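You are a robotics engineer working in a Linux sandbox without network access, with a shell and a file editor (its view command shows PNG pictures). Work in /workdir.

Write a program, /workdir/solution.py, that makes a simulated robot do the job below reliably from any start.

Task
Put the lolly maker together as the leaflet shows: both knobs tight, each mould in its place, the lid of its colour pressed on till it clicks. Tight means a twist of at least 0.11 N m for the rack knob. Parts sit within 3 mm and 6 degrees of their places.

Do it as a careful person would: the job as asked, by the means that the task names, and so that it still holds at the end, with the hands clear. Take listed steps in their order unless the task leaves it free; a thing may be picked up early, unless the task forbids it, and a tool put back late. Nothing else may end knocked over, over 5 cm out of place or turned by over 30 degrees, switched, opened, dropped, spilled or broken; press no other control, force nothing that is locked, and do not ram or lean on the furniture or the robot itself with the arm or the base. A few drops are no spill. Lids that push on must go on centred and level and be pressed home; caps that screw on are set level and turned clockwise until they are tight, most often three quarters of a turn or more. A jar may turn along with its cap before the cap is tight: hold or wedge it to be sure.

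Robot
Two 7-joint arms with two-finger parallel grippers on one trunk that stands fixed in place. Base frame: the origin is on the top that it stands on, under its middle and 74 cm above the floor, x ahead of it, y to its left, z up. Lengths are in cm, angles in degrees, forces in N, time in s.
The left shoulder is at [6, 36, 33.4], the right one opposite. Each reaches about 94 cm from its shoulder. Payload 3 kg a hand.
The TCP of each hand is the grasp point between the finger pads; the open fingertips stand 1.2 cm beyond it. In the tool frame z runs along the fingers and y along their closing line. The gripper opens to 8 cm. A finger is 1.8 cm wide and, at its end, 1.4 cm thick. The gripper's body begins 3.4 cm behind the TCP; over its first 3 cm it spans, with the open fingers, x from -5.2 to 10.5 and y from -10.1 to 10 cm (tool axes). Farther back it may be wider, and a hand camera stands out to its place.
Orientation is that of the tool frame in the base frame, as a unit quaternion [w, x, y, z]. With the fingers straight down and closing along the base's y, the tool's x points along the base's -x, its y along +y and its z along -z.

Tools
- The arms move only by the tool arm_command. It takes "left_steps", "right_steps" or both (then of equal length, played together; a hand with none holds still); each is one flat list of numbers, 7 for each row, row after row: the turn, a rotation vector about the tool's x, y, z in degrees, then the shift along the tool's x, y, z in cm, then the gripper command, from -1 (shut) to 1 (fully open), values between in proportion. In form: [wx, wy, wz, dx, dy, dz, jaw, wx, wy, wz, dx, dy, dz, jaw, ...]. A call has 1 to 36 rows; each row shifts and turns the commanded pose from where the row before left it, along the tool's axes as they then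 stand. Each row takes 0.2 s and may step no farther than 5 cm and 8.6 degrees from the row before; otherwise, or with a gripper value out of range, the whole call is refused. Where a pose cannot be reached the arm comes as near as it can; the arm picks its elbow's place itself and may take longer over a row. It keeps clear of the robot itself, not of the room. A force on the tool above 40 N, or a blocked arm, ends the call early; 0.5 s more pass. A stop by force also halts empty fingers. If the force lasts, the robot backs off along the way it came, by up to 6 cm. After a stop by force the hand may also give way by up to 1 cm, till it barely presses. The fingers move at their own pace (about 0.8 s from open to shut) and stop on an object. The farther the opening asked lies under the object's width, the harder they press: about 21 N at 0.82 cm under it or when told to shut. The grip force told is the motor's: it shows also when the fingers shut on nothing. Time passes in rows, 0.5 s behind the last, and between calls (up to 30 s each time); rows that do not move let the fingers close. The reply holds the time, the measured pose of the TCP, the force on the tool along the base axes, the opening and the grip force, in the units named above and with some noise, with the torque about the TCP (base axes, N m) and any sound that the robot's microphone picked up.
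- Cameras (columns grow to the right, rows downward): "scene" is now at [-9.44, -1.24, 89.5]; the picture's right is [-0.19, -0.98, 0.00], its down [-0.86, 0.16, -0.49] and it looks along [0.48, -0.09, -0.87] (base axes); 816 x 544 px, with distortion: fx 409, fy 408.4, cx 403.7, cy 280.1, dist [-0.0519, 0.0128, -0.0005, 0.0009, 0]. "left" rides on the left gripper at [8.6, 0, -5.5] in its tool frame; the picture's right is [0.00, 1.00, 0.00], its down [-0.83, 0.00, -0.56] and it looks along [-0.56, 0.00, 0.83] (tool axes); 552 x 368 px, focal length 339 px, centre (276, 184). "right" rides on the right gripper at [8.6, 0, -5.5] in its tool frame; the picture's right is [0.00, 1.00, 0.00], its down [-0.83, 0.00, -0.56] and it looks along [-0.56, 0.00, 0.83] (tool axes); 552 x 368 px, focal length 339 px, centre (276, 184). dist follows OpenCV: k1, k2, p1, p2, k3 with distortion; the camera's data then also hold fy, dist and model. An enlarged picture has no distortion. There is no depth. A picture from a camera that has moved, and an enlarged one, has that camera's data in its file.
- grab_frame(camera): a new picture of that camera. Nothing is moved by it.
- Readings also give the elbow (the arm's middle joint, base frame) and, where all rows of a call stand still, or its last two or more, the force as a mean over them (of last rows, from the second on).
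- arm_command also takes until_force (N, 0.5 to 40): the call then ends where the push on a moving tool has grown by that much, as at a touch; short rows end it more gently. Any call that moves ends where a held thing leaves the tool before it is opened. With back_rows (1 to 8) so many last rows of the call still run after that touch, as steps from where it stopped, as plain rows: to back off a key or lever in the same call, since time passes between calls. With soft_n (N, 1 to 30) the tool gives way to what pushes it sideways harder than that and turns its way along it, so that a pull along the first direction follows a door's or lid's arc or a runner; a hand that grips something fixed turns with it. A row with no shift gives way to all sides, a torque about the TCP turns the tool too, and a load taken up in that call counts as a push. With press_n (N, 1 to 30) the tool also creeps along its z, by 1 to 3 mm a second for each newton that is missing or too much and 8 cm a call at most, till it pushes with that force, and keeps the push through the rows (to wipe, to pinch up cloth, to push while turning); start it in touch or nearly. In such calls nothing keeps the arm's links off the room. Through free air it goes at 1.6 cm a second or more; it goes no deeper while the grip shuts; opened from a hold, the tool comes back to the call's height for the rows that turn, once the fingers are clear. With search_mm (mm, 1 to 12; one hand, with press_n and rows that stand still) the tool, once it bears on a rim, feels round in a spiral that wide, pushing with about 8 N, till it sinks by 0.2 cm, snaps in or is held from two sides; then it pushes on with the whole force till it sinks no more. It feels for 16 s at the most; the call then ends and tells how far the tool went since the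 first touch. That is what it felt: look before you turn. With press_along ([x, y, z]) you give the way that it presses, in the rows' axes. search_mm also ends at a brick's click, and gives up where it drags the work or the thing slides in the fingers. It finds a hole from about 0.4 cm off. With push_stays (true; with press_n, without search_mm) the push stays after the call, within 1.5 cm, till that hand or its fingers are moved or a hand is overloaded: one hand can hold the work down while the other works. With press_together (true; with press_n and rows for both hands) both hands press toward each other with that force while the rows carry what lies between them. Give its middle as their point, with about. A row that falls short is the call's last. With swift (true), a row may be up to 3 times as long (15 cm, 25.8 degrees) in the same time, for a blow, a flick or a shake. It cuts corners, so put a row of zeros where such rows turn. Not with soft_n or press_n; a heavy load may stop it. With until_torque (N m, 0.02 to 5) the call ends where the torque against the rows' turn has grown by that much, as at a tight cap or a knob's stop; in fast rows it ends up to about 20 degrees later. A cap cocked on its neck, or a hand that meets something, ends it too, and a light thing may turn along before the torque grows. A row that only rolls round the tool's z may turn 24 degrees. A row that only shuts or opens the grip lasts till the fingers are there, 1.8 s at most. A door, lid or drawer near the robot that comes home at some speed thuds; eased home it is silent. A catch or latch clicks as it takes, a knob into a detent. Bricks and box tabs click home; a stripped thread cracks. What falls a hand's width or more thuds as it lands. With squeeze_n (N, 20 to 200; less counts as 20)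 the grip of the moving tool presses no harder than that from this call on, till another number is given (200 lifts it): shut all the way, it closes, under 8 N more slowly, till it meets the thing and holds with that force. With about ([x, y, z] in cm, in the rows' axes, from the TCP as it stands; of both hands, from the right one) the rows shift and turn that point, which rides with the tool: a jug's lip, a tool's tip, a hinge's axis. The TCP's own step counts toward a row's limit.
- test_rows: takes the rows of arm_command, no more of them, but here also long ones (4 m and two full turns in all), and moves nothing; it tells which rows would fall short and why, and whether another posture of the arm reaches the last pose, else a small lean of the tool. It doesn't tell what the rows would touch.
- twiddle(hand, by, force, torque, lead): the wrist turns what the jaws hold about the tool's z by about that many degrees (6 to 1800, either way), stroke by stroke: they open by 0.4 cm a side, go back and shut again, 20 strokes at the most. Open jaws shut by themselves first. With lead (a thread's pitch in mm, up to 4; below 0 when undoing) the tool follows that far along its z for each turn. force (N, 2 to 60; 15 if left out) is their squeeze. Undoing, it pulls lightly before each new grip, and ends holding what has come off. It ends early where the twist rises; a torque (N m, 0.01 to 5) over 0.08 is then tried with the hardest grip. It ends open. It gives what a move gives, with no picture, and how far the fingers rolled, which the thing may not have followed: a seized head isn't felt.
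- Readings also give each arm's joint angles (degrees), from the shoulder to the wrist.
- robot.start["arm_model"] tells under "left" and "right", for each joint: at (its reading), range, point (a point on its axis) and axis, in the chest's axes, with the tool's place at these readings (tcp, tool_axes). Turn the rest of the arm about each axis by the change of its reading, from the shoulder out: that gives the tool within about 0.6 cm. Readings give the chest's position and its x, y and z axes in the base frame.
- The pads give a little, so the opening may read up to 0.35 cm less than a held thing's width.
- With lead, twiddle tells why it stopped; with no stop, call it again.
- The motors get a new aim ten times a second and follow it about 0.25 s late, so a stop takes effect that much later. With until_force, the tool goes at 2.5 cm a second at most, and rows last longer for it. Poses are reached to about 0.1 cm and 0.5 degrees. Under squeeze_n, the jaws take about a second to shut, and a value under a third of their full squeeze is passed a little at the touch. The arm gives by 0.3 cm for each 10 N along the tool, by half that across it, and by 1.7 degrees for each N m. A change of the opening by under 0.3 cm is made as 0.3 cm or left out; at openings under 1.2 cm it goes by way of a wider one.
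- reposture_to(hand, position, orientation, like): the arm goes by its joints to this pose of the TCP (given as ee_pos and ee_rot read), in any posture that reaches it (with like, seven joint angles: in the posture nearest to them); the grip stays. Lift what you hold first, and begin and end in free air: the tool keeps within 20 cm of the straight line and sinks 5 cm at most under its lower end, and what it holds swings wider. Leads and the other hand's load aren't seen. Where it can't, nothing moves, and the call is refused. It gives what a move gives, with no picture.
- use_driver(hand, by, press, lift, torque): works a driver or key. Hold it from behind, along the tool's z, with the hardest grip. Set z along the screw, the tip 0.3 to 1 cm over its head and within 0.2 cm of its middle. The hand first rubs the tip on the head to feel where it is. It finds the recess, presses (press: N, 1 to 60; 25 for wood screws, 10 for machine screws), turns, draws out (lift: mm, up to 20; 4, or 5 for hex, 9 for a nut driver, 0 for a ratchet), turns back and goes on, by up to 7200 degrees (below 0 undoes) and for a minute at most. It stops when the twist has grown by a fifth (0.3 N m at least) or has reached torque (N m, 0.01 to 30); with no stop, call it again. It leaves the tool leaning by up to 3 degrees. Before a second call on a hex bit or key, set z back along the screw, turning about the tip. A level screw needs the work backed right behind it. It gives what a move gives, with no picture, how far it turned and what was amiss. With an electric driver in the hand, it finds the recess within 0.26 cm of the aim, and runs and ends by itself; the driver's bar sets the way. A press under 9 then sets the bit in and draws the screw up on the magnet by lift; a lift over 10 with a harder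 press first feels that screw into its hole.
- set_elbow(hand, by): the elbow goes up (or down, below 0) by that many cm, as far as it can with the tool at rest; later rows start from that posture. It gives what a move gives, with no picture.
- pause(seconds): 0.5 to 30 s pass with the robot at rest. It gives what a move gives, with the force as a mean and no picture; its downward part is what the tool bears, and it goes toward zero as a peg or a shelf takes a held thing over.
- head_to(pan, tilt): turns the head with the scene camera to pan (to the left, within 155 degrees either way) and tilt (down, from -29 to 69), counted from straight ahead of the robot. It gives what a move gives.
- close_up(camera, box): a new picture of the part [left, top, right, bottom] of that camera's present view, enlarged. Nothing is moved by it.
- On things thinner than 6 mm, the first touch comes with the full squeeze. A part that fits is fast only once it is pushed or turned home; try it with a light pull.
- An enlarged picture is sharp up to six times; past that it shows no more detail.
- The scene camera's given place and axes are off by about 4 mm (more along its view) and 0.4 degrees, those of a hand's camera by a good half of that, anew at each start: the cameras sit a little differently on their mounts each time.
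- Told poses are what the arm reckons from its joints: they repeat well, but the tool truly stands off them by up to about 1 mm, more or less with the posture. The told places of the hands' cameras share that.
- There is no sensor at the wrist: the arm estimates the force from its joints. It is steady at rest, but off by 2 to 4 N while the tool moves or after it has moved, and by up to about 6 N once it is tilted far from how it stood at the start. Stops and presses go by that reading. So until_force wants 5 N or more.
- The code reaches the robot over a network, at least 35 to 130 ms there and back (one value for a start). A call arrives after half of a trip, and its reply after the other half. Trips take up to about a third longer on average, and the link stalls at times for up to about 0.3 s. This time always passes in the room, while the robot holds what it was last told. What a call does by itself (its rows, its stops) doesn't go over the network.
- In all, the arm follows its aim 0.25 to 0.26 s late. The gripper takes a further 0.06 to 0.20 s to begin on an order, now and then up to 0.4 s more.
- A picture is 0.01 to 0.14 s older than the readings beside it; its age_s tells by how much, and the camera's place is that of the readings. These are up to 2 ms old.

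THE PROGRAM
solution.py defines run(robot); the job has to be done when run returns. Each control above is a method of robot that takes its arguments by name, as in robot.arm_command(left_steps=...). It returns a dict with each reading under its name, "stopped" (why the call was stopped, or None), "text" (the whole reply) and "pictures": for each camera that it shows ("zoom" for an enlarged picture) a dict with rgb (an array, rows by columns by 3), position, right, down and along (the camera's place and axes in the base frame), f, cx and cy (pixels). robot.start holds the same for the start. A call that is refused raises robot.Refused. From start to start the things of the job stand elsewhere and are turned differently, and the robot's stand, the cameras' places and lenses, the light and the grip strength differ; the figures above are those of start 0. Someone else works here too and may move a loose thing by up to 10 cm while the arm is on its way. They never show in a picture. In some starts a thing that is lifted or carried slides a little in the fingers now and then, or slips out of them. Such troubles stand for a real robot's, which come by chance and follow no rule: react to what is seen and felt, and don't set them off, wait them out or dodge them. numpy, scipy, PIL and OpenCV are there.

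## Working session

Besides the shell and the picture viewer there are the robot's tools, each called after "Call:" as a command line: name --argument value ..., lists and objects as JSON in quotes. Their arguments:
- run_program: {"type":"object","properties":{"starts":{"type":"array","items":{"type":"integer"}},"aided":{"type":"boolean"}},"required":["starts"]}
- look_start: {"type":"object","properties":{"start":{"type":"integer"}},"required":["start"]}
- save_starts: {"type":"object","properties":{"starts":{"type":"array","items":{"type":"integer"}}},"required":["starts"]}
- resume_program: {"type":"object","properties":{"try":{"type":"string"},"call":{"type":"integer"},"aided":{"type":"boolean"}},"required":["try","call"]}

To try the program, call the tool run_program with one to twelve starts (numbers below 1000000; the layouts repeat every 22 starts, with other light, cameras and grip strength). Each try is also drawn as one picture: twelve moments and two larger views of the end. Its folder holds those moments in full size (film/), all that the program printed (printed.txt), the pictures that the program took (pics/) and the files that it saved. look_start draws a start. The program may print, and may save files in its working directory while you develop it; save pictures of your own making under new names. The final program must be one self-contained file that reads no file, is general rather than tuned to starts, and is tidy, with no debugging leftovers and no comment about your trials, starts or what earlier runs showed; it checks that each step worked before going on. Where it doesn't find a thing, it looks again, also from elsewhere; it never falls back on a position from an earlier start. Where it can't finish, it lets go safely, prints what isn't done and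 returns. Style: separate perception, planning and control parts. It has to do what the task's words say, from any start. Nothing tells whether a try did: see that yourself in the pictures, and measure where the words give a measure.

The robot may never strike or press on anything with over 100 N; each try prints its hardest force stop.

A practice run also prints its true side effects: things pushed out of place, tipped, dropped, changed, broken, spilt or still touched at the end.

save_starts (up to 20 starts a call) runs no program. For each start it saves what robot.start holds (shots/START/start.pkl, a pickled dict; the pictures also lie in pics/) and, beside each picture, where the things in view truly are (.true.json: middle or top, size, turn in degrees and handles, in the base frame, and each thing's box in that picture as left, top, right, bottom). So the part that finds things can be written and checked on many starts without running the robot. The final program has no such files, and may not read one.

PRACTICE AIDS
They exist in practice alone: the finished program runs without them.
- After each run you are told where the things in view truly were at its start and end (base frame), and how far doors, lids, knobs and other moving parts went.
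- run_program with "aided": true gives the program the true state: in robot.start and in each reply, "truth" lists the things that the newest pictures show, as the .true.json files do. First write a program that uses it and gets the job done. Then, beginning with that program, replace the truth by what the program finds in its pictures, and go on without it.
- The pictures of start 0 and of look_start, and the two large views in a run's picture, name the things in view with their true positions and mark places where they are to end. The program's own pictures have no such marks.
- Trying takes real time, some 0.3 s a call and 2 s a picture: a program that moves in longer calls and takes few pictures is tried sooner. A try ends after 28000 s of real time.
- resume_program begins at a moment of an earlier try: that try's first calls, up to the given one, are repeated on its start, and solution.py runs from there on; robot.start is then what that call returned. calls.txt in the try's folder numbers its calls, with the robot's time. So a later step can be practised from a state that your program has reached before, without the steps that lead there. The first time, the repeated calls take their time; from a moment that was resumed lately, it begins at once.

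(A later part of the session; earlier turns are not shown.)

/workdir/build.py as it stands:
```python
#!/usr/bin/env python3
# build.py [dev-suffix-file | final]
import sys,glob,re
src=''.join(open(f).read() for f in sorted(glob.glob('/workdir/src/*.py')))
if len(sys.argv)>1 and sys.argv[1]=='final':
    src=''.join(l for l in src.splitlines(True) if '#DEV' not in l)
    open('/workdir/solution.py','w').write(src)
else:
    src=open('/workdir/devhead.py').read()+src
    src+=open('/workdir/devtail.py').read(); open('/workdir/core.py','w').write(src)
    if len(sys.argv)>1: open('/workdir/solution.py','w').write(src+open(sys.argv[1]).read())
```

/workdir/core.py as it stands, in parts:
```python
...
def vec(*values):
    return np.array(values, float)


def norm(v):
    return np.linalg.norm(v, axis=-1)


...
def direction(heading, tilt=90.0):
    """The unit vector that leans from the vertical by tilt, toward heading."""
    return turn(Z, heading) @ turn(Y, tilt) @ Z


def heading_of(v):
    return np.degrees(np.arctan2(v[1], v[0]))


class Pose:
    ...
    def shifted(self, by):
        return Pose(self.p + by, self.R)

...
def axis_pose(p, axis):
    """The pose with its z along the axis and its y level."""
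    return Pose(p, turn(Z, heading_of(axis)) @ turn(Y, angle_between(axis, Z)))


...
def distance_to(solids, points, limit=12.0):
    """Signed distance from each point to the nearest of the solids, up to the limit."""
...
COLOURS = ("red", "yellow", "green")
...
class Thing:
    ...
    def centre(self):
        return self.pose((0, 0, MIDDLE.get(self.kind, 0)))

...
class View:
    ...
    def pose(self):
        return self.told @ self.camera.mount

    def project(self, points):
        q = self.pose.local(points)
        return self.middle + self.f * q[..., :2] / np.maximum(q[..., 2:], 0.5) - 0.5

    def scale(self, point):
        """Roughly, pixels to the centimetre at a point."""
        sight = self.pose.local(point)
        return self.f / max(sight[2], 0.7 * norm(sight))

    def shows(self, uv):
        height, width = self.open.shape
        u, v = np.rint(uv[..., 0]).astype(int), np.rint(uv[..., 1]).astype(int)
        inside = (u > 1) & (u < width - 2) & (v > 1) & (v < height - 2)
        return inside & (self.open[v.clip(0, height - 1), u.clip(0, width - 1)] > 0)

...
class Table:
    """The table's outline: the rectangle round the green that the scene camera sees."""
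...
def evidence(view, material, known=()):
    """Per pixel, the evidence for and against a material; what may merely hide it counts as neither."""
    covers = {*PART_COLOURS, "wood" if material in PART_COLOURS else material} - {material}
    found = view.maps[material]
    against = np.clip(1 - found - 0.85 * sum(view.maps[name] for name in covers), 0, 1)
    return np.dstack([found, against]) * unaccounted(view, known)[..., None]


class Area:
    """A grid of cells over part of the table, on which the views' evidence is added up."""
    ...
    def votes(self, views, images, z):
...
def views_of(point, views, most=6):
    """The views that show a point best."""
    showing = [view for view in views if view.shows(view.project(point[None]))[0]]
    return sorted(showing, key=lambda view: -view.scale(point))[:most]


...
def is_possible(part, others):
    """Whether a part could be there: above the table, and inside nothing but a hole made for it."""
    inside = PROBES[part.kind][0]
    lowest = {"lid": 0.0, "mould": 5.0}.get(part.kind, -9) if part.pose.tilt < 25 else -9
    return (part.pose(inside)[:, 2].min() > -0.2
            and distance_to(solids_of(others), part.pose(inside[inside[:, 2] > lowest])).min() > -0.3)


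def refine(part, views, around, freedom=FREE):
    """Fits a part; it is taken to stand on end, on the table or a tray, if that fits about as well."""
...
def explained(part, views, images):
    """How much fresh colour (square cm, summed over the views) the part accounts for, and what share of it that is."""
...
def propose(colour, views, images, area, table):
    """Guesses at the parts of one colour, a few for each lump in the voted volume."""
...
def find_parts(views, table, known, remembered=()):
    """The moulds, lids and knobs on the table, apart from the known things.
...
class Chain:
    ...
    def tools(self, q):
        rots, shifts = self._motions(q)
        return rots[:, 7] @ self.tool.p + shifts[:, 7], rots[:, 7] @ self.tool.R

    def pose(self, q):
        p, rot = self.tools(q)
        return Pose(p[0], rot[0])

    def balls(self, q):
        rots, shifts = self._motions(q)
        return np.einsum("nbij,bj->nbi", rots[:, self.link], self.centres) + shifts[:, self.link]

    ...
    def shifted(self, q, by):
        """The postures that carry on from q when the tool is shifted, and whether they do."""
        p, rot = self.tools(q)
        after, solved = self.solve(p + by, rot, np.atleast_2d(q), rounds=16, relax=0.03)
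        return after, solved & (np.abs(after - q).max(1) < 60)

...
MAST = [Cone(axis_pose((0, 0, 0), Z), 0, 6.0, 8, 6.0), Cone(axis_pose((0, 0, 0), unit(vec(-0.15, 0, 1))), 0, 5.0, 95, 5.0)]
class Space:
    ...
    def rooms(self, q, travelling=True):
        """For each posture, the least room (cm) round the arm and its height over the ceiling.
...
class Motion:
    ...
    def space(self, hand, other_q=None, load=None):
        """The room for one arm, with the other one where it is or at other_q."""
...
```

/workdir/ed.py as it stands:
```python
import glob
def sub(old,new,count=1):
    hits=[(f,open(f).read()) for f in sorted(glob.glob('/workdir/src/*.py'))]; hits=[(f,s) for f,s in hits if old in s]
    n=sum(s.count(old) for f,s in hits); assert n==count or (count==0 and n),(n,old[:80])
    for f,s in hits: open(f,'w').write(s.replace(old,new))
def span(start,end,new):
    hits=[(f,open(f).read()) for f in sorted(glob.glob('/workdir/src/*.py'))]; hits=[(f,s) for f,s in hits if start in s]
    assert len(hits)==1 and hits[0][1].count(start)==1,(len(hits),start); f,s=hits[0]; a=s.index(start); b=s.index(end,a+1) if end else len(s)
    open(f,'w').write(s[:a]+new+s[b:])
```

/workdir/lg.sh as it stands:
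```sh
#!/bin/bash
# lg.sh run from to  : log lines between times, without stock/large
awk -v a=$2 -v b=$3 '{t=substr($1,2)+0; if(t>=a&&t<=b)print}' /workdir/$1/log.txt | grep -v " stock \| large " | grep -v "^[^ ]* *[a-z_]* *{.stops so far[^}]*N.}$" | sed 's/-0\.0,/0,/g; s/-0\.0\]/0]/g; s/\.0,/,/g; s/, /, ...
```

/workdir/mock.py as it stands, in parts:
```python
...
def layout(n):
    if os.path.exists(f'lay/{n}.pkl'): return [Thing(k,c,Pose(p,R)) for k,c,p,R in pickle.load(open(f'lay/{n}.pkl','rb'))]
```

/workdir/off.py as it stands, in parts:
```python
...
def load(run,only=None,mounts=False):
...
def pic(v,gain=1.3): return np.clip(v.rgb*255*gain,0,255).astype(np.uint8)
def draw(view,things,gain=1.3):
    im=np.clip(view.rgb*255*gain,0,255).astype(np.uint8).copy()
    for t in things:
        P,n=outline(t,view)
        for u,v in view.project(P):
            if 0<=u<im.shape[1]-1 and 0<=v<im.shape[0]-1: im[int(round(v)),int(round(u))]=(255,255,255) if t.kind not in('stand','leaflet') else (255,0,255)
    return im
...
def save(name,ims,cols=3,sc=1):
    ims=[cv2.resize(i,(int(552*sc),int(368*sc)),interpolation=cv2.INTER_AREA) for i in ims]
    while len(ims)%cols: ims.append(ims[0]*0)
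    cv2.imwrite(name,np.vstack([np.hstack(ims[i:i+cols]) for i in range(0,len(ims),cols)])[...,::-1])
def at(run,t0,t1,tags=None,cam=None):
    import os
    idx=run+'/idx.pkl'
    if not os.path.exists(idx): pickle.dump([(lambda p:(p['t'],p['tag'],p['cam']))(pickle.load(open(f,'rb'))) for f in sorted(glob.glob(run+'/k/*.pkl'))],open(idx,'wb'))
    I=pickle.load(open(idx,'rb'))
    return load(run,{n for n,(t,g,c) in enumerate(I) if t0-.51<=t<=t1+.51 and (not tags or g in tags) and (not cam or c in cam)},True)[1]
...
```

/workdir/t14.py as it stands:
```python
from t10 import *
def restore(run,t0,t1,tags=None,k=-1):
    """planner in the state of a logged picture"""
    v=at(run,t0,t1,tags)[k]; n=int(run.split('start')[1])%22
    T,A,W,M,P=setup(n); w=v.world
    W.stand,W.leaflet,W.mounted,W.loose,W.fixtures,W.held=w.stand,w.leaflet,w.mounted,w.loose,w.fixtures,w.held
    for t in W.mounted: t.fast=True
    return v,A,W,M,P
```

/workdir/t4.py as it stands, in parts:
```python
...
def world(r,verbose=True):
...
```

```bash
cd /workdir && python - <<'E'
from off import *
V=at('runs/026_start79',90,177,('survey',))
p=vec(72.7,29.8,3.1); ims=[]
for v in V:
    if v.shows(v.project(p[None]))[0]:
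        u=v.project(p); s=v.scale(p); h=int(9*s); im=pic(v); im=np.pad(im,((400,400),(400,400),(0,0)))
        x,y=int(u[0])+400,int(u[1])+400; ims.append(im[y-int(h*.67):y+int(h*.67),x-h:x+h]); print(v.n,v.t,v.camera.name,v.pose.p)
save('/tmp/a.png',ims,3,.8)
E
grep -n "met something\|STOP.*N" runs/026_start79/log.txt | cut -c1-200 | head; cat src/12_search.py | sed -n 150,336p
```

```text
24 113.8 left [49.39 22.89 29.9 ]
25 116.2 left [61.56 29.56 29.89]
26 120.7 left [88.89 29.65 29.88]
27 124.9 left [72.36 36.9  29.85]
28 129.0 left [75.52 10.76 26.04]
29 132.9 left [61.2  19.37 29.93]
30 138.3 left [61.18 46.74 29.86]
646:[1745]     reposture_to STOP stopped (left hand): the force on the tool passed its limit at 40 N (the readings are from after the stop) 
648:[1745] TROUBLE looking the left arm met something on its way 
651:[1746]     reposture_to STOP stopped (left hand): the force on the tool passed its limit at 40 N (the readings are from after the stop) 
653:[1746] TROUBLE looking the left arm met something on its way 
656:[1747]     reposture_to STOP stopped (left hand): the force on the tool passed its limit at 40 N (the readings are from after the stop) 
            peak = np.unravel_index((score * on_table).argmax(), score.shape)
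            peaks.append((score[peak], flat_pose(*places[peak], height, yaw)))
    fits, least = [], max(0.2, 0.7 * max(score for score, _ in peaks))
    while peaks and len(fits) < 4:
        score, pose = max(peaks, key=lambda peak: peak[0])
        if score < least:
            break
        peaks = [(s, p) for s, p in peaks if norm(p.p - pose.p) > 5 or abs((p.yaw - pose.yaw + 45) % period - 45) > 15]
        found = fit(Thing(kind, material, pose), views_of(pose.p, views), LEVEL if kind == "rack" else RESTING,
                    (1.2, 0.8, 0.5, 0.3, 0.2), known, ATTACHED.get(kind, ()))
        fits.append((score + found.support, found))
        log("  large", kind, pose.p, pose.yaw, score, "->", found.thing.pose.p, found.thing.pose.yaw, found.support, found.seen)  #DEV
    return max(fits, key=lambda entry: entry[0])[1] if fits else None


def rings(*radii_and_heights):
    return np.vstack([circle(radius, z, 6 if radius else 1) for radius, z in radii_and_heights])


# For each small part: points inside it, points just outside it, and the tilts at which to look for it.
PROBES = {"mould": (rings((0.9, 0.5), (1.1, 3.3), (1.3, 6.1)),
                    rings((2.3, 1.0), (2.6, 5.6), (0, -1.0), (0, 7.6)), (0, 25, 55, 78, 90, 180)),
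          "lid": (rings((1.6, 0.2), *((0, z) for z in (3, 2.2, 1.4, 0.2, -1, -1.8, -2.6, -3.4, -4.2))),
                  rings((2.0, 2.6), (1.8, -3.0), (3.0, 0.2), (0, 4.6), (0, -6.0)), (0, 15, 45, 70, 85, 100, 115, 130, 155)),
          "knob": (rings((0.9, 0.45), (0.9, 1.15)), rings((2.1, 0.75), (0, -0.9), (0, 2.4)), (0, 30, 60, 90))}


def guesses(kind, volume, area, anchors, count):
    """The poses of a part that agree best with the voted volume, all different."""
    inside, outside, tilts = PROBES[kind]
    points = np.vstack([inside, outside]) - (0, 0, MIDDLE[kind] * (kind != "lid"))
    weights = np.repeat([1 / len(inside), -0.35 / len(outside)], [len(inside), len(outside)])
    axes = np.array([direction(heading, tilt) for tilt in tilts for heading in range(0, 360, 20 if tilt % 180 else 360)])
    offsets = np.rint([points @ swing(Z, axis).T / area.cell for axis in axes]).astype(int)[..., ::-1]
    pad = np.abs(offsets).max()
    padded = np.pad(volume, pad, constant_values=-1)
    strides = np.array(padded.strides) // padded.itemsize
    starts = (anchors + pad) @ strides
    scores = np.array([padded.ravel()[starts[:, None] + offset @ strides] @ weights for offset in offsets])
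    places = np.column_stack([area.place(anchors[:, 1], anchors[:, 2]), (anchors[:, 0] + 0.5) * area.cell])
    found = []
    for _ in range(count):
        a, k = np.unravel_index(scores.argmax(), scores.shape)
        if scores[a, k] < 0.2:
            break
        found.append(axis_pose(places[k] - axes[a] * MIDDLE[kind] * (kind != "lid"), axes[a]))
        scores[np.ix_(angle_between(axes, axes[a]) < 40, norm(places - places[k]) < 2.2)] = -9
    return found


def is_possible(part, others):
    """Whether a part could be there: above the table, and inside nothing but a hole made for it."""
    inside = PROBES[part.kind][0]
    lowest = {"lid": 0.0, "mould": 5.0}.get(part.kind, -9) if part.pose.tilt < 25 else -9
    return (part.pose(inside)[:, 2].min() > -0.2
            and distance_to(solids_of(others), part.pose(inside[inside[:, 2] > lowest])).min() > -0.3)


def refine(part, views, around, freedom=FREE):
    """Fits a part; it is taken to stand on end, on the table or a tray, if that fits about as well."""
    found = fit(part, views, freedom, around=around)
    part, is_knob = found.thing, part.kind == "knob"
    lean = min(part.pose.tilt, 180 - part.pose.tilt) if is_knob else part.pose.tilt
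    if lean < (25 if is_knob else 10):
        middle = MIDDLE.get(part.kind, 0)
        band = part.pose((0, 0, middle + KNOB_CHAMFER / 2 * is_knob))
        stances = [(floor + middle + up * KNOB_CHAMFER / 2 * is_knob - band[2], floor + middle, up)
                   for floor in (0.0, TRAY_TOP) for up in (1, -1)[:1 + is_knob]]
        miss, height, up = min(stances, key=lambda stance: abs(stance[0]) - 0.06 * stance[2])
        rests = abs(miss) < 0.5
        height, up = (height, up) if rests else (part.centre[2], 1)
        rot = turn(Z, part.pose.yaw) @ turn(X, 90 - 90 * up)
        standing = part.at(Pose((*part.centre[:2], height - up * middle), rot))
        standing = fit(standing, views, RESTING if rests else LEVEL, (0.5, 0.3, 0.2, 0.12), around)
        if standing.support > found.support - 0.06:
            found = standing
    return Fit(replace(found.thing, views=tuple(views)), found.support, found.seen)


def explained(part, views, images):
    """How much fresh colour (square cm, summed over the views) the part accounts for, and what share of it that is."""
    gain = size = 0.0
    for view, image in zip(views, images):
        if view.shows(view.project(part.centre[None]))[0]:
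            yes, no = image[view.silhouette(part.solids) > 0].sum(0) / max(view.scale(part.centre), 9) ** 2
            gain, size = gain + yes - 1.5 * no, size + yes + no + min(view.scale(part.centre) / 9, 1) ** 2
    return gain, gain / max(size, 1e-6)


def is_gone(thing, views):
    """Whether the views show clearly that a thing is not where it was."""
    images = []
    for view in views:
        image, doubt = evidence(view, thing.colour), 2 * int(view.camera.slack * view.scale(thing.centre)) + 3
        kernel = np.ones((doubt, doubt), np.uint8)
        images.append(np.dstack([cv2.dilate(image[..., 0], kernel), cv2.erode(image[..., 1], kernel)]))
    return explained(thing, views, images)[1] < -0.25


def propose(colour, views, images, area, table):
    """Guesses at the parts of one colour, a few for each lump in the voted volume."""
    yes, no = np.swapaxes([area.votes(views, images, z) for z in np.arange(0.25, 11, 0.5)], 0, 1)
    volume = np.maximum((yes - 2.5 * no) / (yes + no + 0.7), -1)
    solid = (volume > 0.2) & (yes > 1.2) & (table.room(area.place(*np.indices(yes.shape[1:]))) > -3)
    labels, count = ndimage.label(solid, np.ones((3, 3, 3)))
    weights = ndimage.sum(yes, labels, range(1, count + 1))
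    lumps = [np.argwhere(labels == k + 1) for k in np.argsort(-weights)[:8] if weights[k] > 15]
    return [Thing(kind, colour, pose) for lump in lumps for kind in (("knob",) if colour == "blue" else ("mould", "lid"))
            for pose in guesses(kind, volume, area, lump[::len(lump) // 1500 + 1], 4)]


def find_parts(views, table, known, remembered=()):
    """The moulds, lids and knobs on the table, apart from the known things.

    Remembered parts that the views show well compete with fresh guesses; the others stay unless they are gone.
    """
    area = Area(table.corners, 0.5)
    remembered = [part for part in remembered if not is_gone(part, views)]
    found = [part for part in remembered if sum(view.scale(part.centre) > 9 for view in views_of(part.centre, views)) < 2]
    for colour in PART_COLOURS:
        own = [part for part in remembered if part.colour == colour and part not in found]
        tried, fits = [], []

        def fresh_evidence():
            same = [thing for thing in (*known, *found) if thing.colour == colour or thing.kind == "leaflet"]
            return [evidence(view, colour, same) for view in views]

        images = fresh_evidence()
        for _ in range(3):
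            before = len(found)
            for guess in own + propose(colour, views, images, area, table):
                if not any(guess.kind == old.kind and norm(guess.centre - old.centre) < 0.6
                           and angle_between(guess.pose.axis, old.pose.axis) < 10 for old in tried):
                    tried.append(guess)
                    fits.append(refine(guess, views_of(guess.centre, views, 5), [*known, *found]))
            while True:
                rated = [(*explained(f.thing, views, images), f) for f in fits
                         if f.support > 0.3 and is_possible(f.thing, [*known, *found])]
                rated = [(gain * (0.5 + f.support), f) for gain, share, f in rated if gain > 5 and share > 0.35]
                fits = [f for _, f in rated]
                if not rated:
                    break
                found.append(max(rated, key=lambda entry: entry[0])[1].thing)
                if _VERB[0]: _g, _f = max(rated, key=lambda entry: entry[0]); log("  part", _f.thing, _f.thing.centre, "tilt", _f.thing.pose.tilt, "gain", _g, "share", explained(_f.thing, views, images)[1], "sup", _f.support, len(tried))  #DEV
                images = fresh_evidence()
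            if len(found) == before:
                break
        for part in own:
            if is_possible(part, found):
                found.append(part)
    return found


PLAN_PANEL = (5.5, 21.0, 0.0, 9.0)


def read_plan(view, leaflet):
    """The colour for each seat, from the leaflet's drawing of the finished maker from above; or None."""
    left, right, bottom, top = PLAN_PANEL
    step = 0.05
    panel = np.stack(np.meshgrid(np.arange(left, right, step), np.arange(bottom, top, step), [0.0]), -1)[:, :, 0]
    uv = view.project((leaflet.pose @ LEAFLET_FACE)(panel))
    discs = []
    for colour in COLOURS:
        patch = ndimage.binary_fill_holes((sample(view.maps[colour], uv) > 0.5) & view.shows(uv))
        patch = cv2.morphologyEx(patch.astype(np.uint8), cv2.MORPH_OPEN, np.ones((9, 9), np.uint8))
        _, _, stats, middles = cv2.connectedComponentsWithStats(patch)
        discs += [(*(middle * step), colour) for stat, middle in zip(stats[1:], middles[1:])
                  if 1.4 < stat[cv2.CC_STAT_AREA] * step ** 2 < 5.0 and stat[2:4].max() * step < 2.7]
    discs.sort(key=lambda disc: -disc[1])
    rows = [sorted(discs[:3]), sorted(discs[3:])]
    if len(discs) != len(SEATS) or any(np.ptp([disc[1] for disc in row]) > 1.0 for row in rows):
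        return None
    return [disc[2] for row in rows for disc in row]


def stripe_side(stand, views):
    """+1 or -1 for the side of the stand, along its y, that bears the blue stripe; 0 if neither shows it."""
    blue = {}
    for side in (-1, 1):
        band = stand.pose(np.array([(x, 5.85 * side, z) for x in np.arange(-4, 4.1, 0.5) for z in (0.3, 0.4, 0.5)]))
        facing = [view for view in views if unit(stand.pose.local(view.pose.p) - (0, 5.8 * side, 0))[1] * side > 0.2]
        blue[side] = max([(sample(view.maps["blue"], view.project(band)[None]) * view.shows(view.project(band))).mean()
                          for view in facing], default=0.0)
    side = max(blue, key=blue.get)
    log("  stripe", blue)  #DEV
    return side if blue[side] > 0.15 + 2 * blue[-side] else 0
```

View /tmp/a.png

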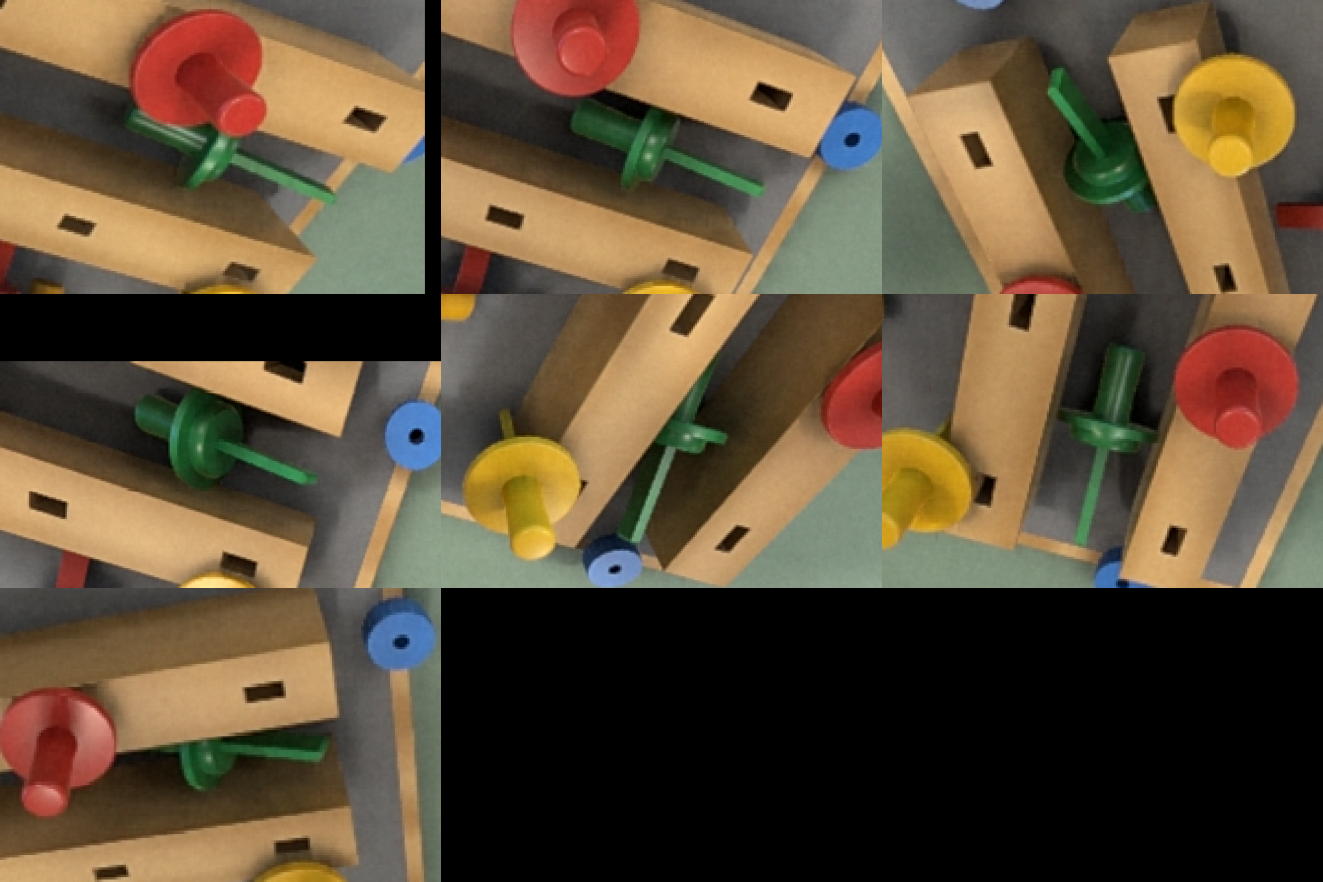

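```bash
cd /workdir && sed -n 1,149p src/12_search.py; python - <<'E'
from off import *
V=at('runs/026_start79',113,139,('survey',)); w=at('runs/026_start79',200,230)[0].world
ims=[draw(v,w.fixtures+w.loose) for v in V[:6]]
save('/tmp/a.png',ims,3,1)
E
```

```text
# ======================================================================
# Perception: finding the things
# ======================================================================

PART_COLOURS = (*COLOURS, "blue")


class Table:
    """The table's outline: the rectangle round the green that the scene camera sees."""

    def __init__(self, view):
        green = cv2.morphologyEx((view.maps["table"] > 0.6) * view.open, cv2.MORPH_OPEN, np.ones((5, 5), np.uint8))
        _, labels, stats, _ = cv2.connectedComponentsWithStats(green)
        areas = stats[:, cv2.CC_STAT_AREA] * (np.arange(len(stats)) > 0)
        rows, columns = np.nonzero(areas[labels] > 0.1 * areas.max())
        if not len(rows):
            raise Trouble("the table does not show")
        points = view.on_level(np.column_stack([columns, rows]), 0)[:, :2]
        self.corners = cv2.convexHull(cv2.boxPoints(cv2.minAreaRect(points.astype(np.float32))))[:, 0].astype(float)
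        edges = np.roll(self.corners, -1, 0) - self.corners
        self.normals = unit(np.stack([edges[:, 1], -edges[:, 0]], 1))

    def room(self, points):
        """How far inside the outline each point lies."""
        return ((self.corners * self.normals).sum(1) - np.asarray(points)[..., :2] @ self.normals.T).min(-1)

    def grid(self, spacing, margin):
        ticks = [np.arange(low, high, spacing) for low, high in zip(self.corners.min(0), self.corners.max(0))]
        points = np.stack(np.meshgrid(*ticks, [0.0]), -1).reshape(-1, 3)
        return points[self.room(points) > margin]


def coloured_places(view, table, known):
    """The places on the table where the view shows a part's colour that no known thing accounts for."""
    coloured = (sum(view.maps[colour] for colour in PART_COLOURS) > 0.6) * unaccounted(view, known)
    rows, columns = np.nonzero(cv2.erode(coloured, np.ones((3, 3), np.uint8)))
    points = view.on_level(np.column_stack([columns, rows]), 3.0)
    points = np.unique(np.rint(points[table.room(points) > -1] / 3), axis=0) * 3
    return points * (1, 1, 0)


def unseen_places(views, table, standing):
    """The free places on the table of which none of the views gives a near look."""
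    places = table.grid(5, 1) + Z
    places = places[(distance_to(solids_of(standing), places + Z) > 0.5) & (places[:, 0] > 0)]
    for view in views:
        if len(places):
            near = np.array([view.scale(place) > 7 for place in places]) & view.shows(view.project(places))
            places = places[~near | hidden_by(solids_of(standing), places, view.pose.p)]
    return places * (1, 1, 0)


def spots_covering(points, radius):
    """A few spots such that every point is within the radius of one."""
    spots = []
    while len(points):
        near = norm(points[:, None] - points) < radius
        best = near[near.sum(1).argmax()]
        spots.append(points[best].mean(0))
        points = points[~best]
    return spots


def unaccounted(view, known):
    return view.open * (1 - cv2.dilate(view.silhouette(solids_of(known)), np.ones((5, 5), np.uint8)))


def evidence(view, material, known=()):
    """Per pixel, the evidence for and against a material; what may merely hide it counts as neither."""
    covers = {*PART_COLOURS, "wood" if material in PART_COLOURS else material} - {material}
    found = view.maps[material]
    against = np.clip(1 - found - 0.85 * sum(view.maps[name] for name in covers), 0, 1)
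    return np.dstack([found, against]) * unaccounted(view, known)[..., None]


class Area:
    """A grid of cells over part of the table, on which the views' evidence is added up."""

    def __init__(self, corners, cell):
        self.low, self.cell = np.min(corners, 0)[:2], cell
        self.size = tuple(int(n) + 1 for n in np.ptp(corners, axis=0)[:2] / cell)

    def votes(self, views, images, z):
        total = 0
        for view, image in zip(views, images):
            lens = np.array([[view.f, 0, view.middle[0] - 0.5], [0, view.f, view.middle[1] - 0.5], [0, 0, 1]])
            plane = np.transpose([self.cell * X, self.cell * Y, vec(*self.low, z) - view.pose.p])
            total = total + cv2.warpPerspective(image, lens @ view.pose.R.T @ plane, self.size,
                                                flags=cv2.INTER_LINEAR | cv2.WARP_INVERSE_MAP)
        return total[..., 0], total[..., 1]

    def place(self, row, column):
        return self.low + self.cell * np.stack([column, row], -1)


def level_template(boxes, z, holes=(), band=99.0):
    """Points at one height inside the boxes (no deeper than band), and points just outside them."""
    points = np.stack(np.meshgrid(*[np.arange(-16.1, 16.1, 0.5)] * 2, [z]), -1).reshape(-1, 3)
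    gap = distance_to([Box(Pose(box.pose.p * (1, 1, 0)), (*box.half[:2], 99)) for box in boxes], points)
    gap = np.max([gap, -band - gap, *(BORE - norm(points[:, :2] - hole) for hole in holes)], 0)
    return points[gap < -0.1], points[(gap > 0.3) & (gap < 1.3)]


def leaflet_template():
    def grid(xs, ys):
        return np.array([(x, y, 0.0) for x in xs for y in ys])
    across, beside, heights = range(-20, 21, 2), (-23.5, -22.5, 22.5, 23.5), (3, 12, 21, 28.5)
    return (np.vstack([LEAFLET_FACE(grid(across, heights)), grid(across, (1, 9, 17.5))]),
            np.vstack([LEAFLET_FACE(grid(across, [31.5])), LEAFLET_FACE(grid(beside, heights)),
                       grid(across, (-1.5, 20.5)), grid(beside, (1, 9, 17.5))]))


# For each large thing: its material, its template, and the angle after which it looks the same.
RIM = level_template(SOLIDS["tray"], TRAY_TOP, band=TRAY_RIM)
TEMPLATES = {"stand": ("white", level_template(SOLIDS["stand"][:1], PLATE_TOP), 180),
             "rack": ("blue", level_template(SOLIDS["rack"][:2], RACK_THICK, SEATS), 180),
             "tray": ("wood", RIM, 180),
             "holders": ("wood", [np.vstack(p) for p in zip(RIM, level_template(SOLIDS["holders"], HOLDER_TOP))], 360),
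             "leaflet": ("grey", leaflet_template(), 360)}
ATTACHED = {"holders": [Thing("tray", "wood", HOME)]}


def views_of(point, views, most=6):
    """The views that show a point best."""
    showing = [view for view in views if view.shows(view.project(point[None]))[0]]
    return sorted(showing, key=lambda view: -view.scale(point))[:most]


def find_large(kind, views, table, known=(), heights=(0.0,)):
    """The best fit of a large thing, from the places where its template matches best; or None."""
    material, (inside, outside), period = TEMPLATES[kind]
    area = Area(table.corners, 1.0 if kind == "leaflet" else 0.5)
    images = [evidence(view, material, known) for view in views]
    points = np.vstack([inside, outside])
    weights = np.repeat([0.5 / len(inside), -0.5 / len(outside)], [len(inside), len(outside)])
    half = int(norm(points[:, :2]).max() / area.cell) + 1
    places = area.place(*np.indices(area.size[::-1]))
    on_table, peaks = table.room(places) > 0, []
    for height in heights:
        levels = {z: area.votes(views, images, z + height) for z in np.unique(points[:, 2])}
        for yaw in np.arange(0, period, 3):
            cells = np.rint(points @ turn(Z, yaw).T / area.cell).astype(int) + half
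            score = 0
            for z, (yes, no) in levels.items():
                kernel, here = np.zeros((2 * half + 1,) * 2, np.float32), points[:, 2] == z
                np.add.at(kernel, (cells[here, 1], cells[here, 0]), weights[here])
                score = score + cv2.filter2D((yes - no) / (yes + no + 0.5), -1, kernel, borderType=cv2.BORDER_CONSTANT)
```

View /tmp/a.png

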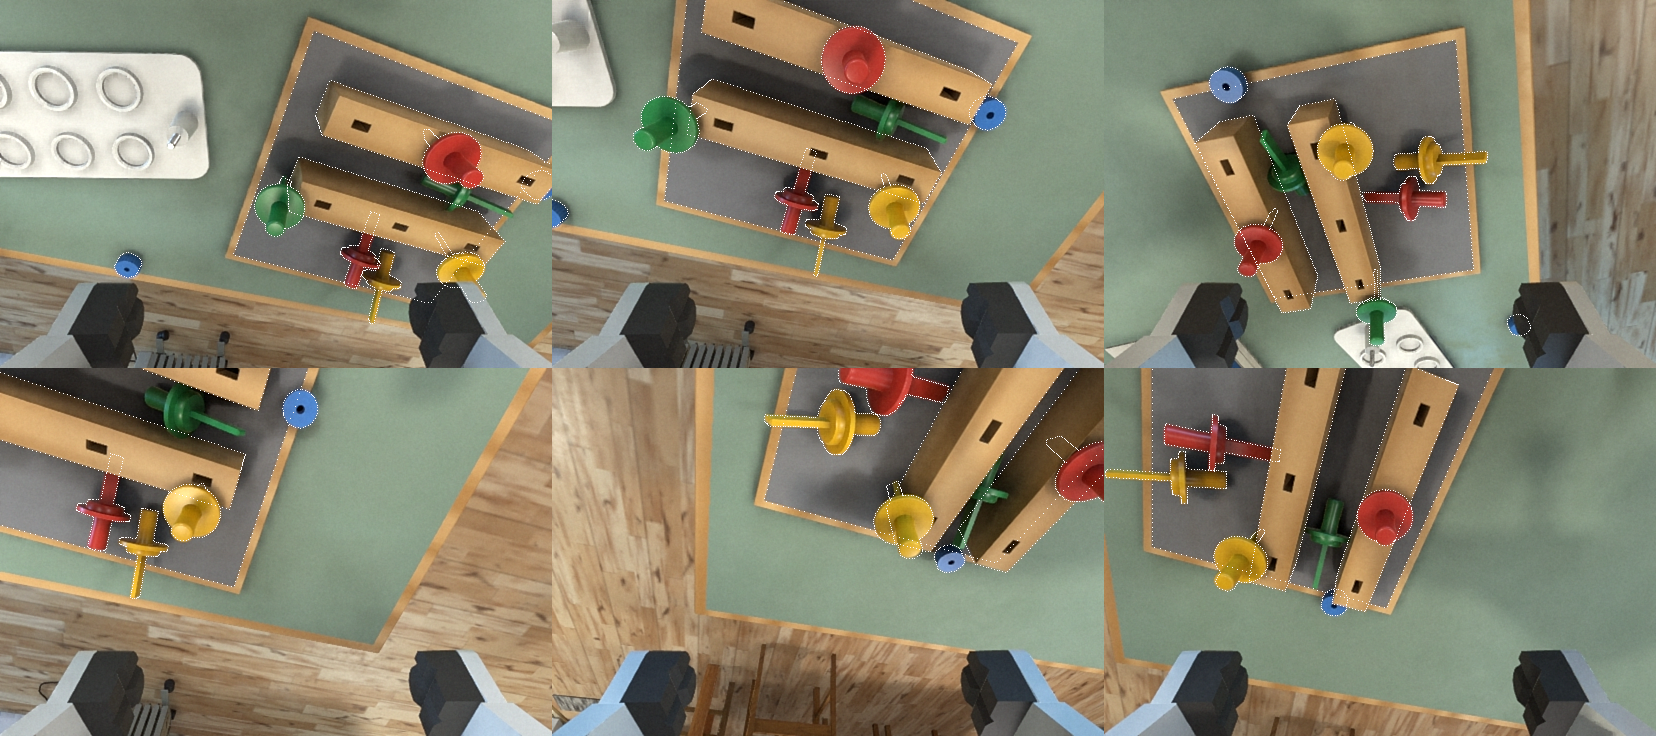

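```bash
cd /workdir && python - <<'E'
from off import *
import core
V=at('runs/026_start79',90,177,('survey',)); w=at('runs/026_start79',200,230)[0].world
table=Table(load('runs/026_start79',[0])[1][0])
views=V[1:]; known=[w.leaflet,w.stand,*w.fixtures]+[t for t in w.loose if t.colour!='green']
p=vec(72.7,29.8,3.1)
area=Area(table.corners,.5); images=[evidence(v,'green',[w.leaflet]) for v in views]
yes,no=np.swapaxes([area.votes(views,images,z) for z in np.arange(.25,11,.5)],0,1)
c=np.rint((p[:2]-area.low)/.5).astype(int); s=np.s_[:,c[1]-9:c[1]+10,c[0]-9:c[0]+10]
vol=np.maximum((yes-2.5*no)/(yes+no+.7),-1); print('max vol',vol[s].max(),'n>.2',(vol[s]>.2).sum(),'yes',yes[s].max())
for g in propose('green',views,images,area,table):
    if norm(g.centre-p)<5:
        f=refine(g,views_of(g.centre,views,5),known); print(g.kind,g.centre,round(g.pose.tilt),'->',f.thing.centre,round(f.thing.pose.tilt),round(f.support,2),explained(f.thing,views,images),is_possible(f.thing,known))
t=Thing('lid','green',axis_pose(p,direction(41,65))); t=t.at(t.pose.shifted(p-t.centre))
for hd in (41,221):
  for tilt in (65,115):
    t=Thing('lid','green',axis_pose(p,direction(hd,tilt))); t=t.at(t.pose.shifted(p-t.centre))
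    f=refine(t,views_of(p,views,5),known); print(hd,tilt,f.thing.centre,round(f.thing.pose.tilt),round(heading_of(f.thing.pose.axis)),round(f.support,2),explained(f.thing,views,images),is_possible(f.thing,known))
ims=[]
for v,im in zip(views,images):
    if v.shows(v.project(p[None]))[0]:
        a=(np.dstack([im[...,1]*.6,im[...,0],im[...,0]*0])*255).astype(np.uint8); u=v.project(p); h=int(9*v.scale(p)); a=np.pad(a,((400,400),(400,400),(0,0))); x,y=int(u[0])+400,int(u[1])+400; ims.append(a[y-int(h*.67):y+int(h*.67),x-h:x+h])
save('/tmp/a.png',ims,4,.6)
E
```

```text
max vol 0.9195402 n>.2 145 yes 8.0
lid [73.04 30.17  3.05] 115 -> [72.84 29.88  3.16] 116 0.75 (np.float64(18.483484142298984), np.float64(0.21503894193071071)) True
lid [71.55 28.84  3.01] 70 -> [71.66 29.1   3.12] 65 0.29 (np.float64(-7.80343540143803), np.float64(-0.08088998417551765)) True
lid [72.   28.47  3.38] 155 -> [71.59 28.22  3.04] 157 0.22 (np.float64(-11.698607070267418), np.float64(-0.13424659754832488)) False
lid [71.7  29.52  3.88] 155 -> [71.92 29.43  3.84] 148 0.27 (np.float64(-4.878267075982496), np.float64(-0.055518529064054134)) True
41 65 [72.75 29.77  3.32] 62 35 0.18 (np.float64(-27.981661897689783), np.float64(-0.3350365189146231)) True
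41 115 [72.61 29.72  2.48] 109 38 0.15 (np.float64(-29.699656657109408), np.float64(-0.358114849450824)) True
221 65 [72.8  29.96  3.67] 100 -141 0.28 (np.float64(0.29621175736142913), np.float64(0.003329295923002506)) True
221 115 [72.84 29.88  3.16] 116 -136 0.75 (np.float64(18.461649552820724), np.float64(0.21466071691246572)) True
```

View /tmp/a.png

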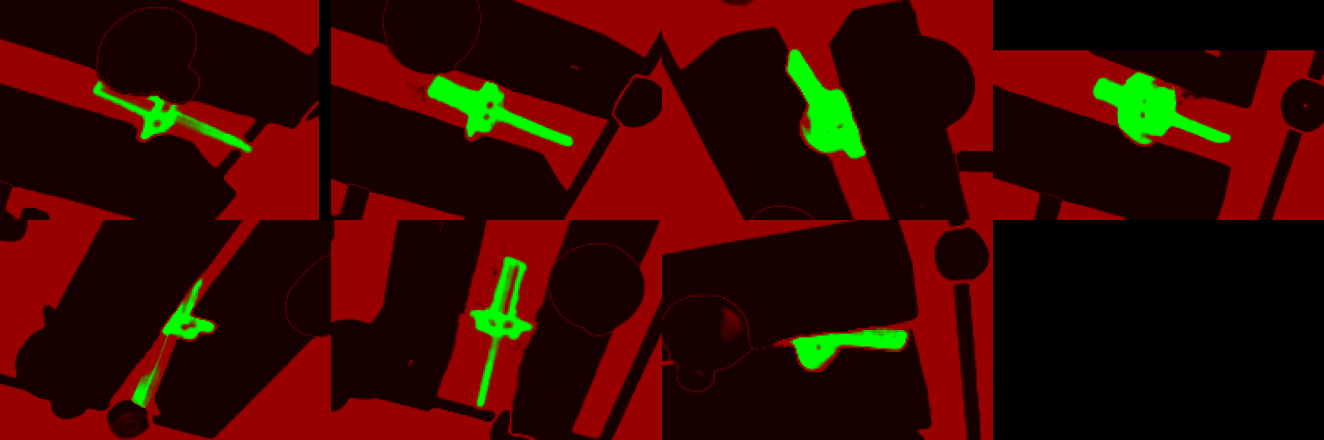

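```bash
cd /workdir && grep -h "posture differs\|reposture refused" runs/02[2-4]_start*/log.txt runs/026_start7[24568]/log.txt runs/026_start81/log.txt | grep -v "^$" | sed 's/, /,/g; s/reposture_to was refused.*//' | sed -E 's/([0-9])\.[0-9]+/\1/g' | cut -c1-110 | awk '{k=$2 $3 $5; if(!(k in s)){s[k]=1; print}}' | head -50; ./lg.sh runs/026_start79 1700 1750 170 | head -30
```

```text
[611]     posture differs [32,-1,-13,133,1,48,31] [48,-1,-30,132,0,48,32]
[2444]     posture differs [108,-71,34,117,10,40,-112] [155,-47,24,114,-52,56,-72]
[1132]     reposture refused [27,37,21,73,-7,70,-59] [55,62,32,58,-10,60,-79] 
[1139]     posture differs [55,62,32,58,-10,60,-79] [42,78,67,56,-48,69,-66]
[1194]     reposture refused [18,41,48,100,-21,55,-93] [44,47,35,88,-19,51,-71] 
[1005]     reposture refused [10,39,54,104,-18,50,-86] [43,53,41,79,-15,53,-74] 
[1009]     posture differs [43,53,41,79,-15,53,-74] [30,71,68,77,-48,62,-59]
[541]     posture differs [32,-1,-8,132,1,48,1] [48,-1,-23,132,1,48,1]
[993]     reposture refused [109,23,-99,154,13,98,-47] [93,-3,-81,151,3,96,-37] 
[994]     posture differs [93,-3,-81,151,3,96,-37] [104,13,-89,151,12,98,-50]
[994]     reposture refused [104,13,-89,151,12,98,-50] [78,-28,-62,148,-5,94,-28] 
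[997]     posture differs [78,-28,-62,148,-5,94,-28] [131,29,-116,147,21,101,-68]
[1004]     posture differs [31,1,-2,128,23,91,-110] [58,1,-29,128,23,92,-111]
[1055]     reposture refused [31,37,13,67,-12,76,-42] [63,63,19,50,-18,69,-54] 
[1064]     posture differs [63,63,19,50,-18,69,-54] [44,88,88,47,-87,89,-41]
[340]     reposture refused [-11,-18,55,144,6,57,-170] [-17,7,66,140,-21,52,-172] 
[343]     reposture refused [-14,2,62,141,-15,52,-172] [-24,34,78,136,-48,47,-174] 
[344]     posture differs [-24,34,78,136,-48,47,-174] [-14,2,62,141,-15,52,-172]
[344]     reposture refused [-14,2,62,141,-15,52,-172] [-17,18,67,138,-33,48,-172] 
[345]     reposture refused [-14,2,62,141,-15,52,-172] [-21,35,73,136,-51,45,-173] 
[346]     reposture refused [-14,2,62,141,-15,52,-172] [-18,17,70,137,-31,50,-173] 
[401]     reposture refused [-11,-18,56,144,7,57,-169] [-17,7,67,140,-20,52,-172] 
[404]     reposture refused [-14,2,62,141,-15,52,-172] [-17,18,68,138,-33,48,-172] 
[405]     reposture refused [-14,2,62,141,-15,52,-172] [-21,35,73,136,-51,45,-172] 
[406]     reposture refused [-14,2,62,141,-15,52,-172] [-19,17,70,138,-31,50,-173] 
[467]     posture differs [-24,34,78,136,-48,47,-174] [-14,2,63,141,-15,52,-172]
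[520]     reposture refused [-11,-18,56,144,7,56,-170] [-18,7,67,140,-20,52,-172] 
[523]     reposture refused [-15,1,63,141,-14,52,-172] [-24,34,77,136,-48,47,-174] 
[524]     posture differs [-24,34,77,136,-48,47,-174] [-15,1,63,141,-14,52,-172]
[524]     reposture refused [-15,1,63,141,-14,52,-172] [-18,18,68,138,-32,49,-172] 
[526]     reposture refused [-15,1,63,141,-14,52,-172] [-19,17,70,137,-30,50,-173] 
[578]     reposture refused [-11,-19,56,144,7,56,-170] [-18,7,67,140,-20,51,-172] 
[581]     posture differs [-24,34,77,136,-48,47,-174] [-15,1,63,141,-13,53,-171]
[582]     reposture refused [-15,1,63,141,-13,53,-171] [-20,35,73,136,-51,45,-172] 
[635]     reposture refused [-11,-18,56,143,7,57,-169] [-18,7,67,140,-20,52,-171] 
[639]     posture differs [-24,34,77,136,-48,47,-174] [-15,1,63,141,-13,52,-171]
[639]     reposture refused [-15,1,63,141,-13,52,-171] [-17,18,68,138,-32,49,-172] 
[696]     posture differs [-24,34,77,136,-48,47,-174] [-15,0,63,141,-12,52,-172]
[696]     reposture refused [-15,0,63,141,-12,52,-172] [-18,17,68,138,-31,48,-172] 
[699]     reposture refused [-15,0,63,141,-12,52,-172] [-19,16,70,138,-29,50,-173] 
[755]     reposture refused [-15,0,63,141,-13,53,-171] [-24,34,77,136,-48,47,-173] 
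[756]     posture differs [-24,34,77,136,-48,47,-173] [-15,0,63,141,-13,53,-171]
[756]     reposture refused [-15,0,63,141,-13,53,-171] [-18,18,68,138,-32,49,-171] 
[758]     reposture refused [-15,0,63,141,-13,53,-171] [-19,16,70,137,-30,50,-172] 
[810]     reposture refused [-11,-19,56,144,7,56,-169] [-18,7,66,140,-20,51,-171] 
[813]     posture differs [-24,34,77,136,-48,47,-173] [-15,1,63,141,-14,53,-170]
[813]     reposture refused [-15,1,63,141,-14,53,-170] [-18,18,68,138,-33,49,-171] 
[816]     reposture refused [-15,1,63,141,-14,53,-170] [-19,17,70,137,-30,50,-172] 
[324]     reposture refused [-18,3,60,143,-15,43,-109] [-22,24,68,139,-39,37,-106] 
[326]     posture differs [-22,24,68,139,-39,37,-106] [-15,10,59,141,-22,39,-111]
[1721] stand [0.12,0.03,-0.01] 0.07 sup 0.86 0.29
[1721] mounted 10 loose 4
[1721] missing 1 sweep False [[21,57,0.0],[-27,9,0.0]]
[1745] reposture_to STOP stopped (left hand): the force on the tool passed its limit at 40 N (the readings are from after the stop) 
[1745] posture differs [-24.35,-29.25,-31.85,135.8,-21.5,69.9,-60.25] [-19.6,-43.4,-61.6,165.6,-43,52.6,-98.2]
[1745] TROUBLE looking the left arm met something on its way 
[1745] STEP the green lid at the front left
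[1745] TROUBLE no lid for it is to be found 
[1746] reposture_to STOP stopped (left hand): the force on the tool passed its limit at 40 N (the readings are from after the stop) 
[1746] posture differs [-24.8,-29.2,-30.8,135.3,-21.5,70.3,-59.1] [-20.5,-43.1,-59.1,164.1,-42.5,53.7,-95.0]
[1746] TROUBLE looking the left arm met something on its way 
[1746] STEP the green lid at the front left
[1746] TROUBLE no lid for it is to be found 
[1747] reposture_to STOP stopped (left hand): the force on the tool passed its limit at 40 N (the readings are from after the stop) 
[1747] posture differs [-25.25,-29.05,-29.55,134.55,-21.25,70.85,-57.5] [-21.5,-42,-55,160.7,-40.1,56.1,-89.5]
```

```bash
cd /workdir && cat > t15.py <<'E'
# regression: first survey of real runs -> parts vs the true layout
from off import *
import mock,sys,core
def check(r):
    n=int(r.split('start')[1])%22; T=mock.layout(n)
    V=at(r,60,260,('survey',)); k=[i for i,v in enumerate(V) if v.camera.name=='scene']; V=V[1:k[2]] if len(k)>2 else V[1:]
    later=at(r,V[-1].t+1,V[-1].t+60)
    if not later or not later[0].world: return
    w=later[0].world; table=Table(load(r,[0])[1][0])
    known=[w.leaflet,w.stand,*w.fixtures]+[t for t in w.loose if t.kind=='rack']
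    P=find_parts(V,table,known); out=[]; used=set(); E=[]
    for t in T[6:]:
        c=[p for p in P if p.kind==t.kind and p.colour==t.colour]; p=min(c,key=lambda p:norm(p.centre-t.centre),default=None)
        if p is None or norm(p.centre-t.centre)>.45: out.append(f'BAD {t} {t.centre.round(1)} got {p and p.centre.round(1)}')
        if p is not None and norm(p.centre-t.centre)<3:
            used.add(p); E.append(explained(p,V,[evidence(v,p.colour,[w.leaflet]) for v in V])[1])
    print(r[-11:],len(V),'min share',np.sort(E)[:3].round(2),out,[f'EXTRA {p} {p.centre.round(1)}' for p in P if p not in used],flush=True)
for r in sys.argv[1:]: check(r)
E
python - <<'E'
from ed import *
sub('''    found = view.maps[material]
    against''','''    found = view.maps[material]
    if material in COLOURS:    # glints leave gaps in the colour
        found = cv2.morphologyEx(found, cv2.MORPH_CLOSE, np.ones((7, 7), np.uint8))
    against''')
sub("for gain, share, f in rated if gain > 5 and share > 0.35]","for gain, share, f in rated if gain > 5 and share > (0.15 if f.good else 0.35)]")
E
./build.py; export OMP_NUM_THREADS=1; (python t15.py runs/024_start{46,47,48,51,55,58,65} > /tmp/a.txt 2>&1 & python t15.py runs/026_start* > /tmp/b.txt 2>&1; wait); cat /tmp/a.txt /tmp/b.txt | cut -c1-260
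```

```text
024_start46 21 min share [0.58 0.6  0.62] [] []
024_start47 21 min share [0.5  0.65 0.66] [] []
024_start48 21 min share [0.53 0.62 0.66] [] []
024_start51 21 min share [0.54 0.57 0.65] [] []
024_start55 17 min share [0.49 0.58 0.68] [] []
024_start58 19 min share [0.48 0.49 0.59] [] []
024_start65 17 min share [0.43 0.5  0.59] [] []
026_start72 17 min share [0.5  0.57 0.67] [] []
026_start74 19 min share [0.52 0.59 0.65] [] []
026_start75 19 min share [0.55 0.57 0.62] [] ['EXTRA knob [ 23.  -16.7   2. ]', 'EXTRA knob [ 13.  -16.7   2. ]', 'EXTRA knob [ 12.1 -25.5   2.2]']
026_start76 23 min share [0.56 0.58 0.61] [] []
026_start78 23 min share [0.51 0.69 0.71] [] []
026_start79 21 min share [0.27 0.49 0.56] [] []
026_start81 17 min share [0.63 0.65 0.74] [] []
```

```bash
cd /workdir && python - <<'E'
from t14 import *
v,A,W,M,P=restore('runs/026_start79',1721,1750)
ch=A.chains['left']; q=vec(-19.6,-43.4,-61.6,165.6,-43,52.6,-98.2)
print(ch.low,ch.high,ch.pose(q).p,ch.pose(q).axis,M.space('left').rooms(q[None]).T)
b=ch.balls(q)[0]; d=distance_to(W.leaflet.solids,b)-ch.radii; print('leaflet',d.min(),ch.link[d.argmin()]); d=distance_to(MAST,b)-ch.radii; print('mast',d.min())
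w,s=ch.link>=5,ch.link<=2; D=norm(b[w][:,None]-b[s])-ch.radii[w][:,None]-ch.radii[s]; print('own',D.min(),b[w][np.unravel_index(D.argmin(),D.shape)[0]])
for x in at('runs/026_start79',1721,1750): print(x.t,x.camera.name,x.pose.p,x.world.tools['left'].p)
E
tail -12 runs/026_start79/calls.txt | tr '\n' ';'; ls runs/026_start79/film
```

```text
[-164.  -99. -164.    6. -164.  -33. -209.] [164.  99. 164. 174. 164. 179. 119.] [16.79 64.96 18.48] [ 0.05 -0.09 -0.99] [[4.93 7.24]]
leaflet 4.5 0
mast 4.5
own 4.433115928562902 [ 9.78 54.37 43.  ]
1720.8 right [22.95 -0.18 35.17] [47.3  59.84 53.92]
1740.0 left [14.24 53.1  26.9 ] [19.86 56.36 19.59]
1744.0 left [12.5  71.9  21.54] [16.96 64.04 17.54]
1111 1733.2 s reposture_to;1112 1735.9 s reposture_to;1113 1737.6 s reposture_to;1114 1739.3 s reposture_to;1115 1740.0 s arm_command;1116 1740.1 s grab_frame;1117 1743.2 s reposture_to;1118 1744.0 s arm_command;1119 1744.0 s grab_frame;1120 1745.1 s reposture_to;1121 1746.2 s reposture_to;1122 1747.3 s reposture_to;00_0s.png
01_46s.png
02_113s.png
03_209s.png
04_322s.png
05_497s.png
06_717s.png
07_843s.png
08_1040s.png
09_1219s.png
10_1574s.png
11_1747s.png
```

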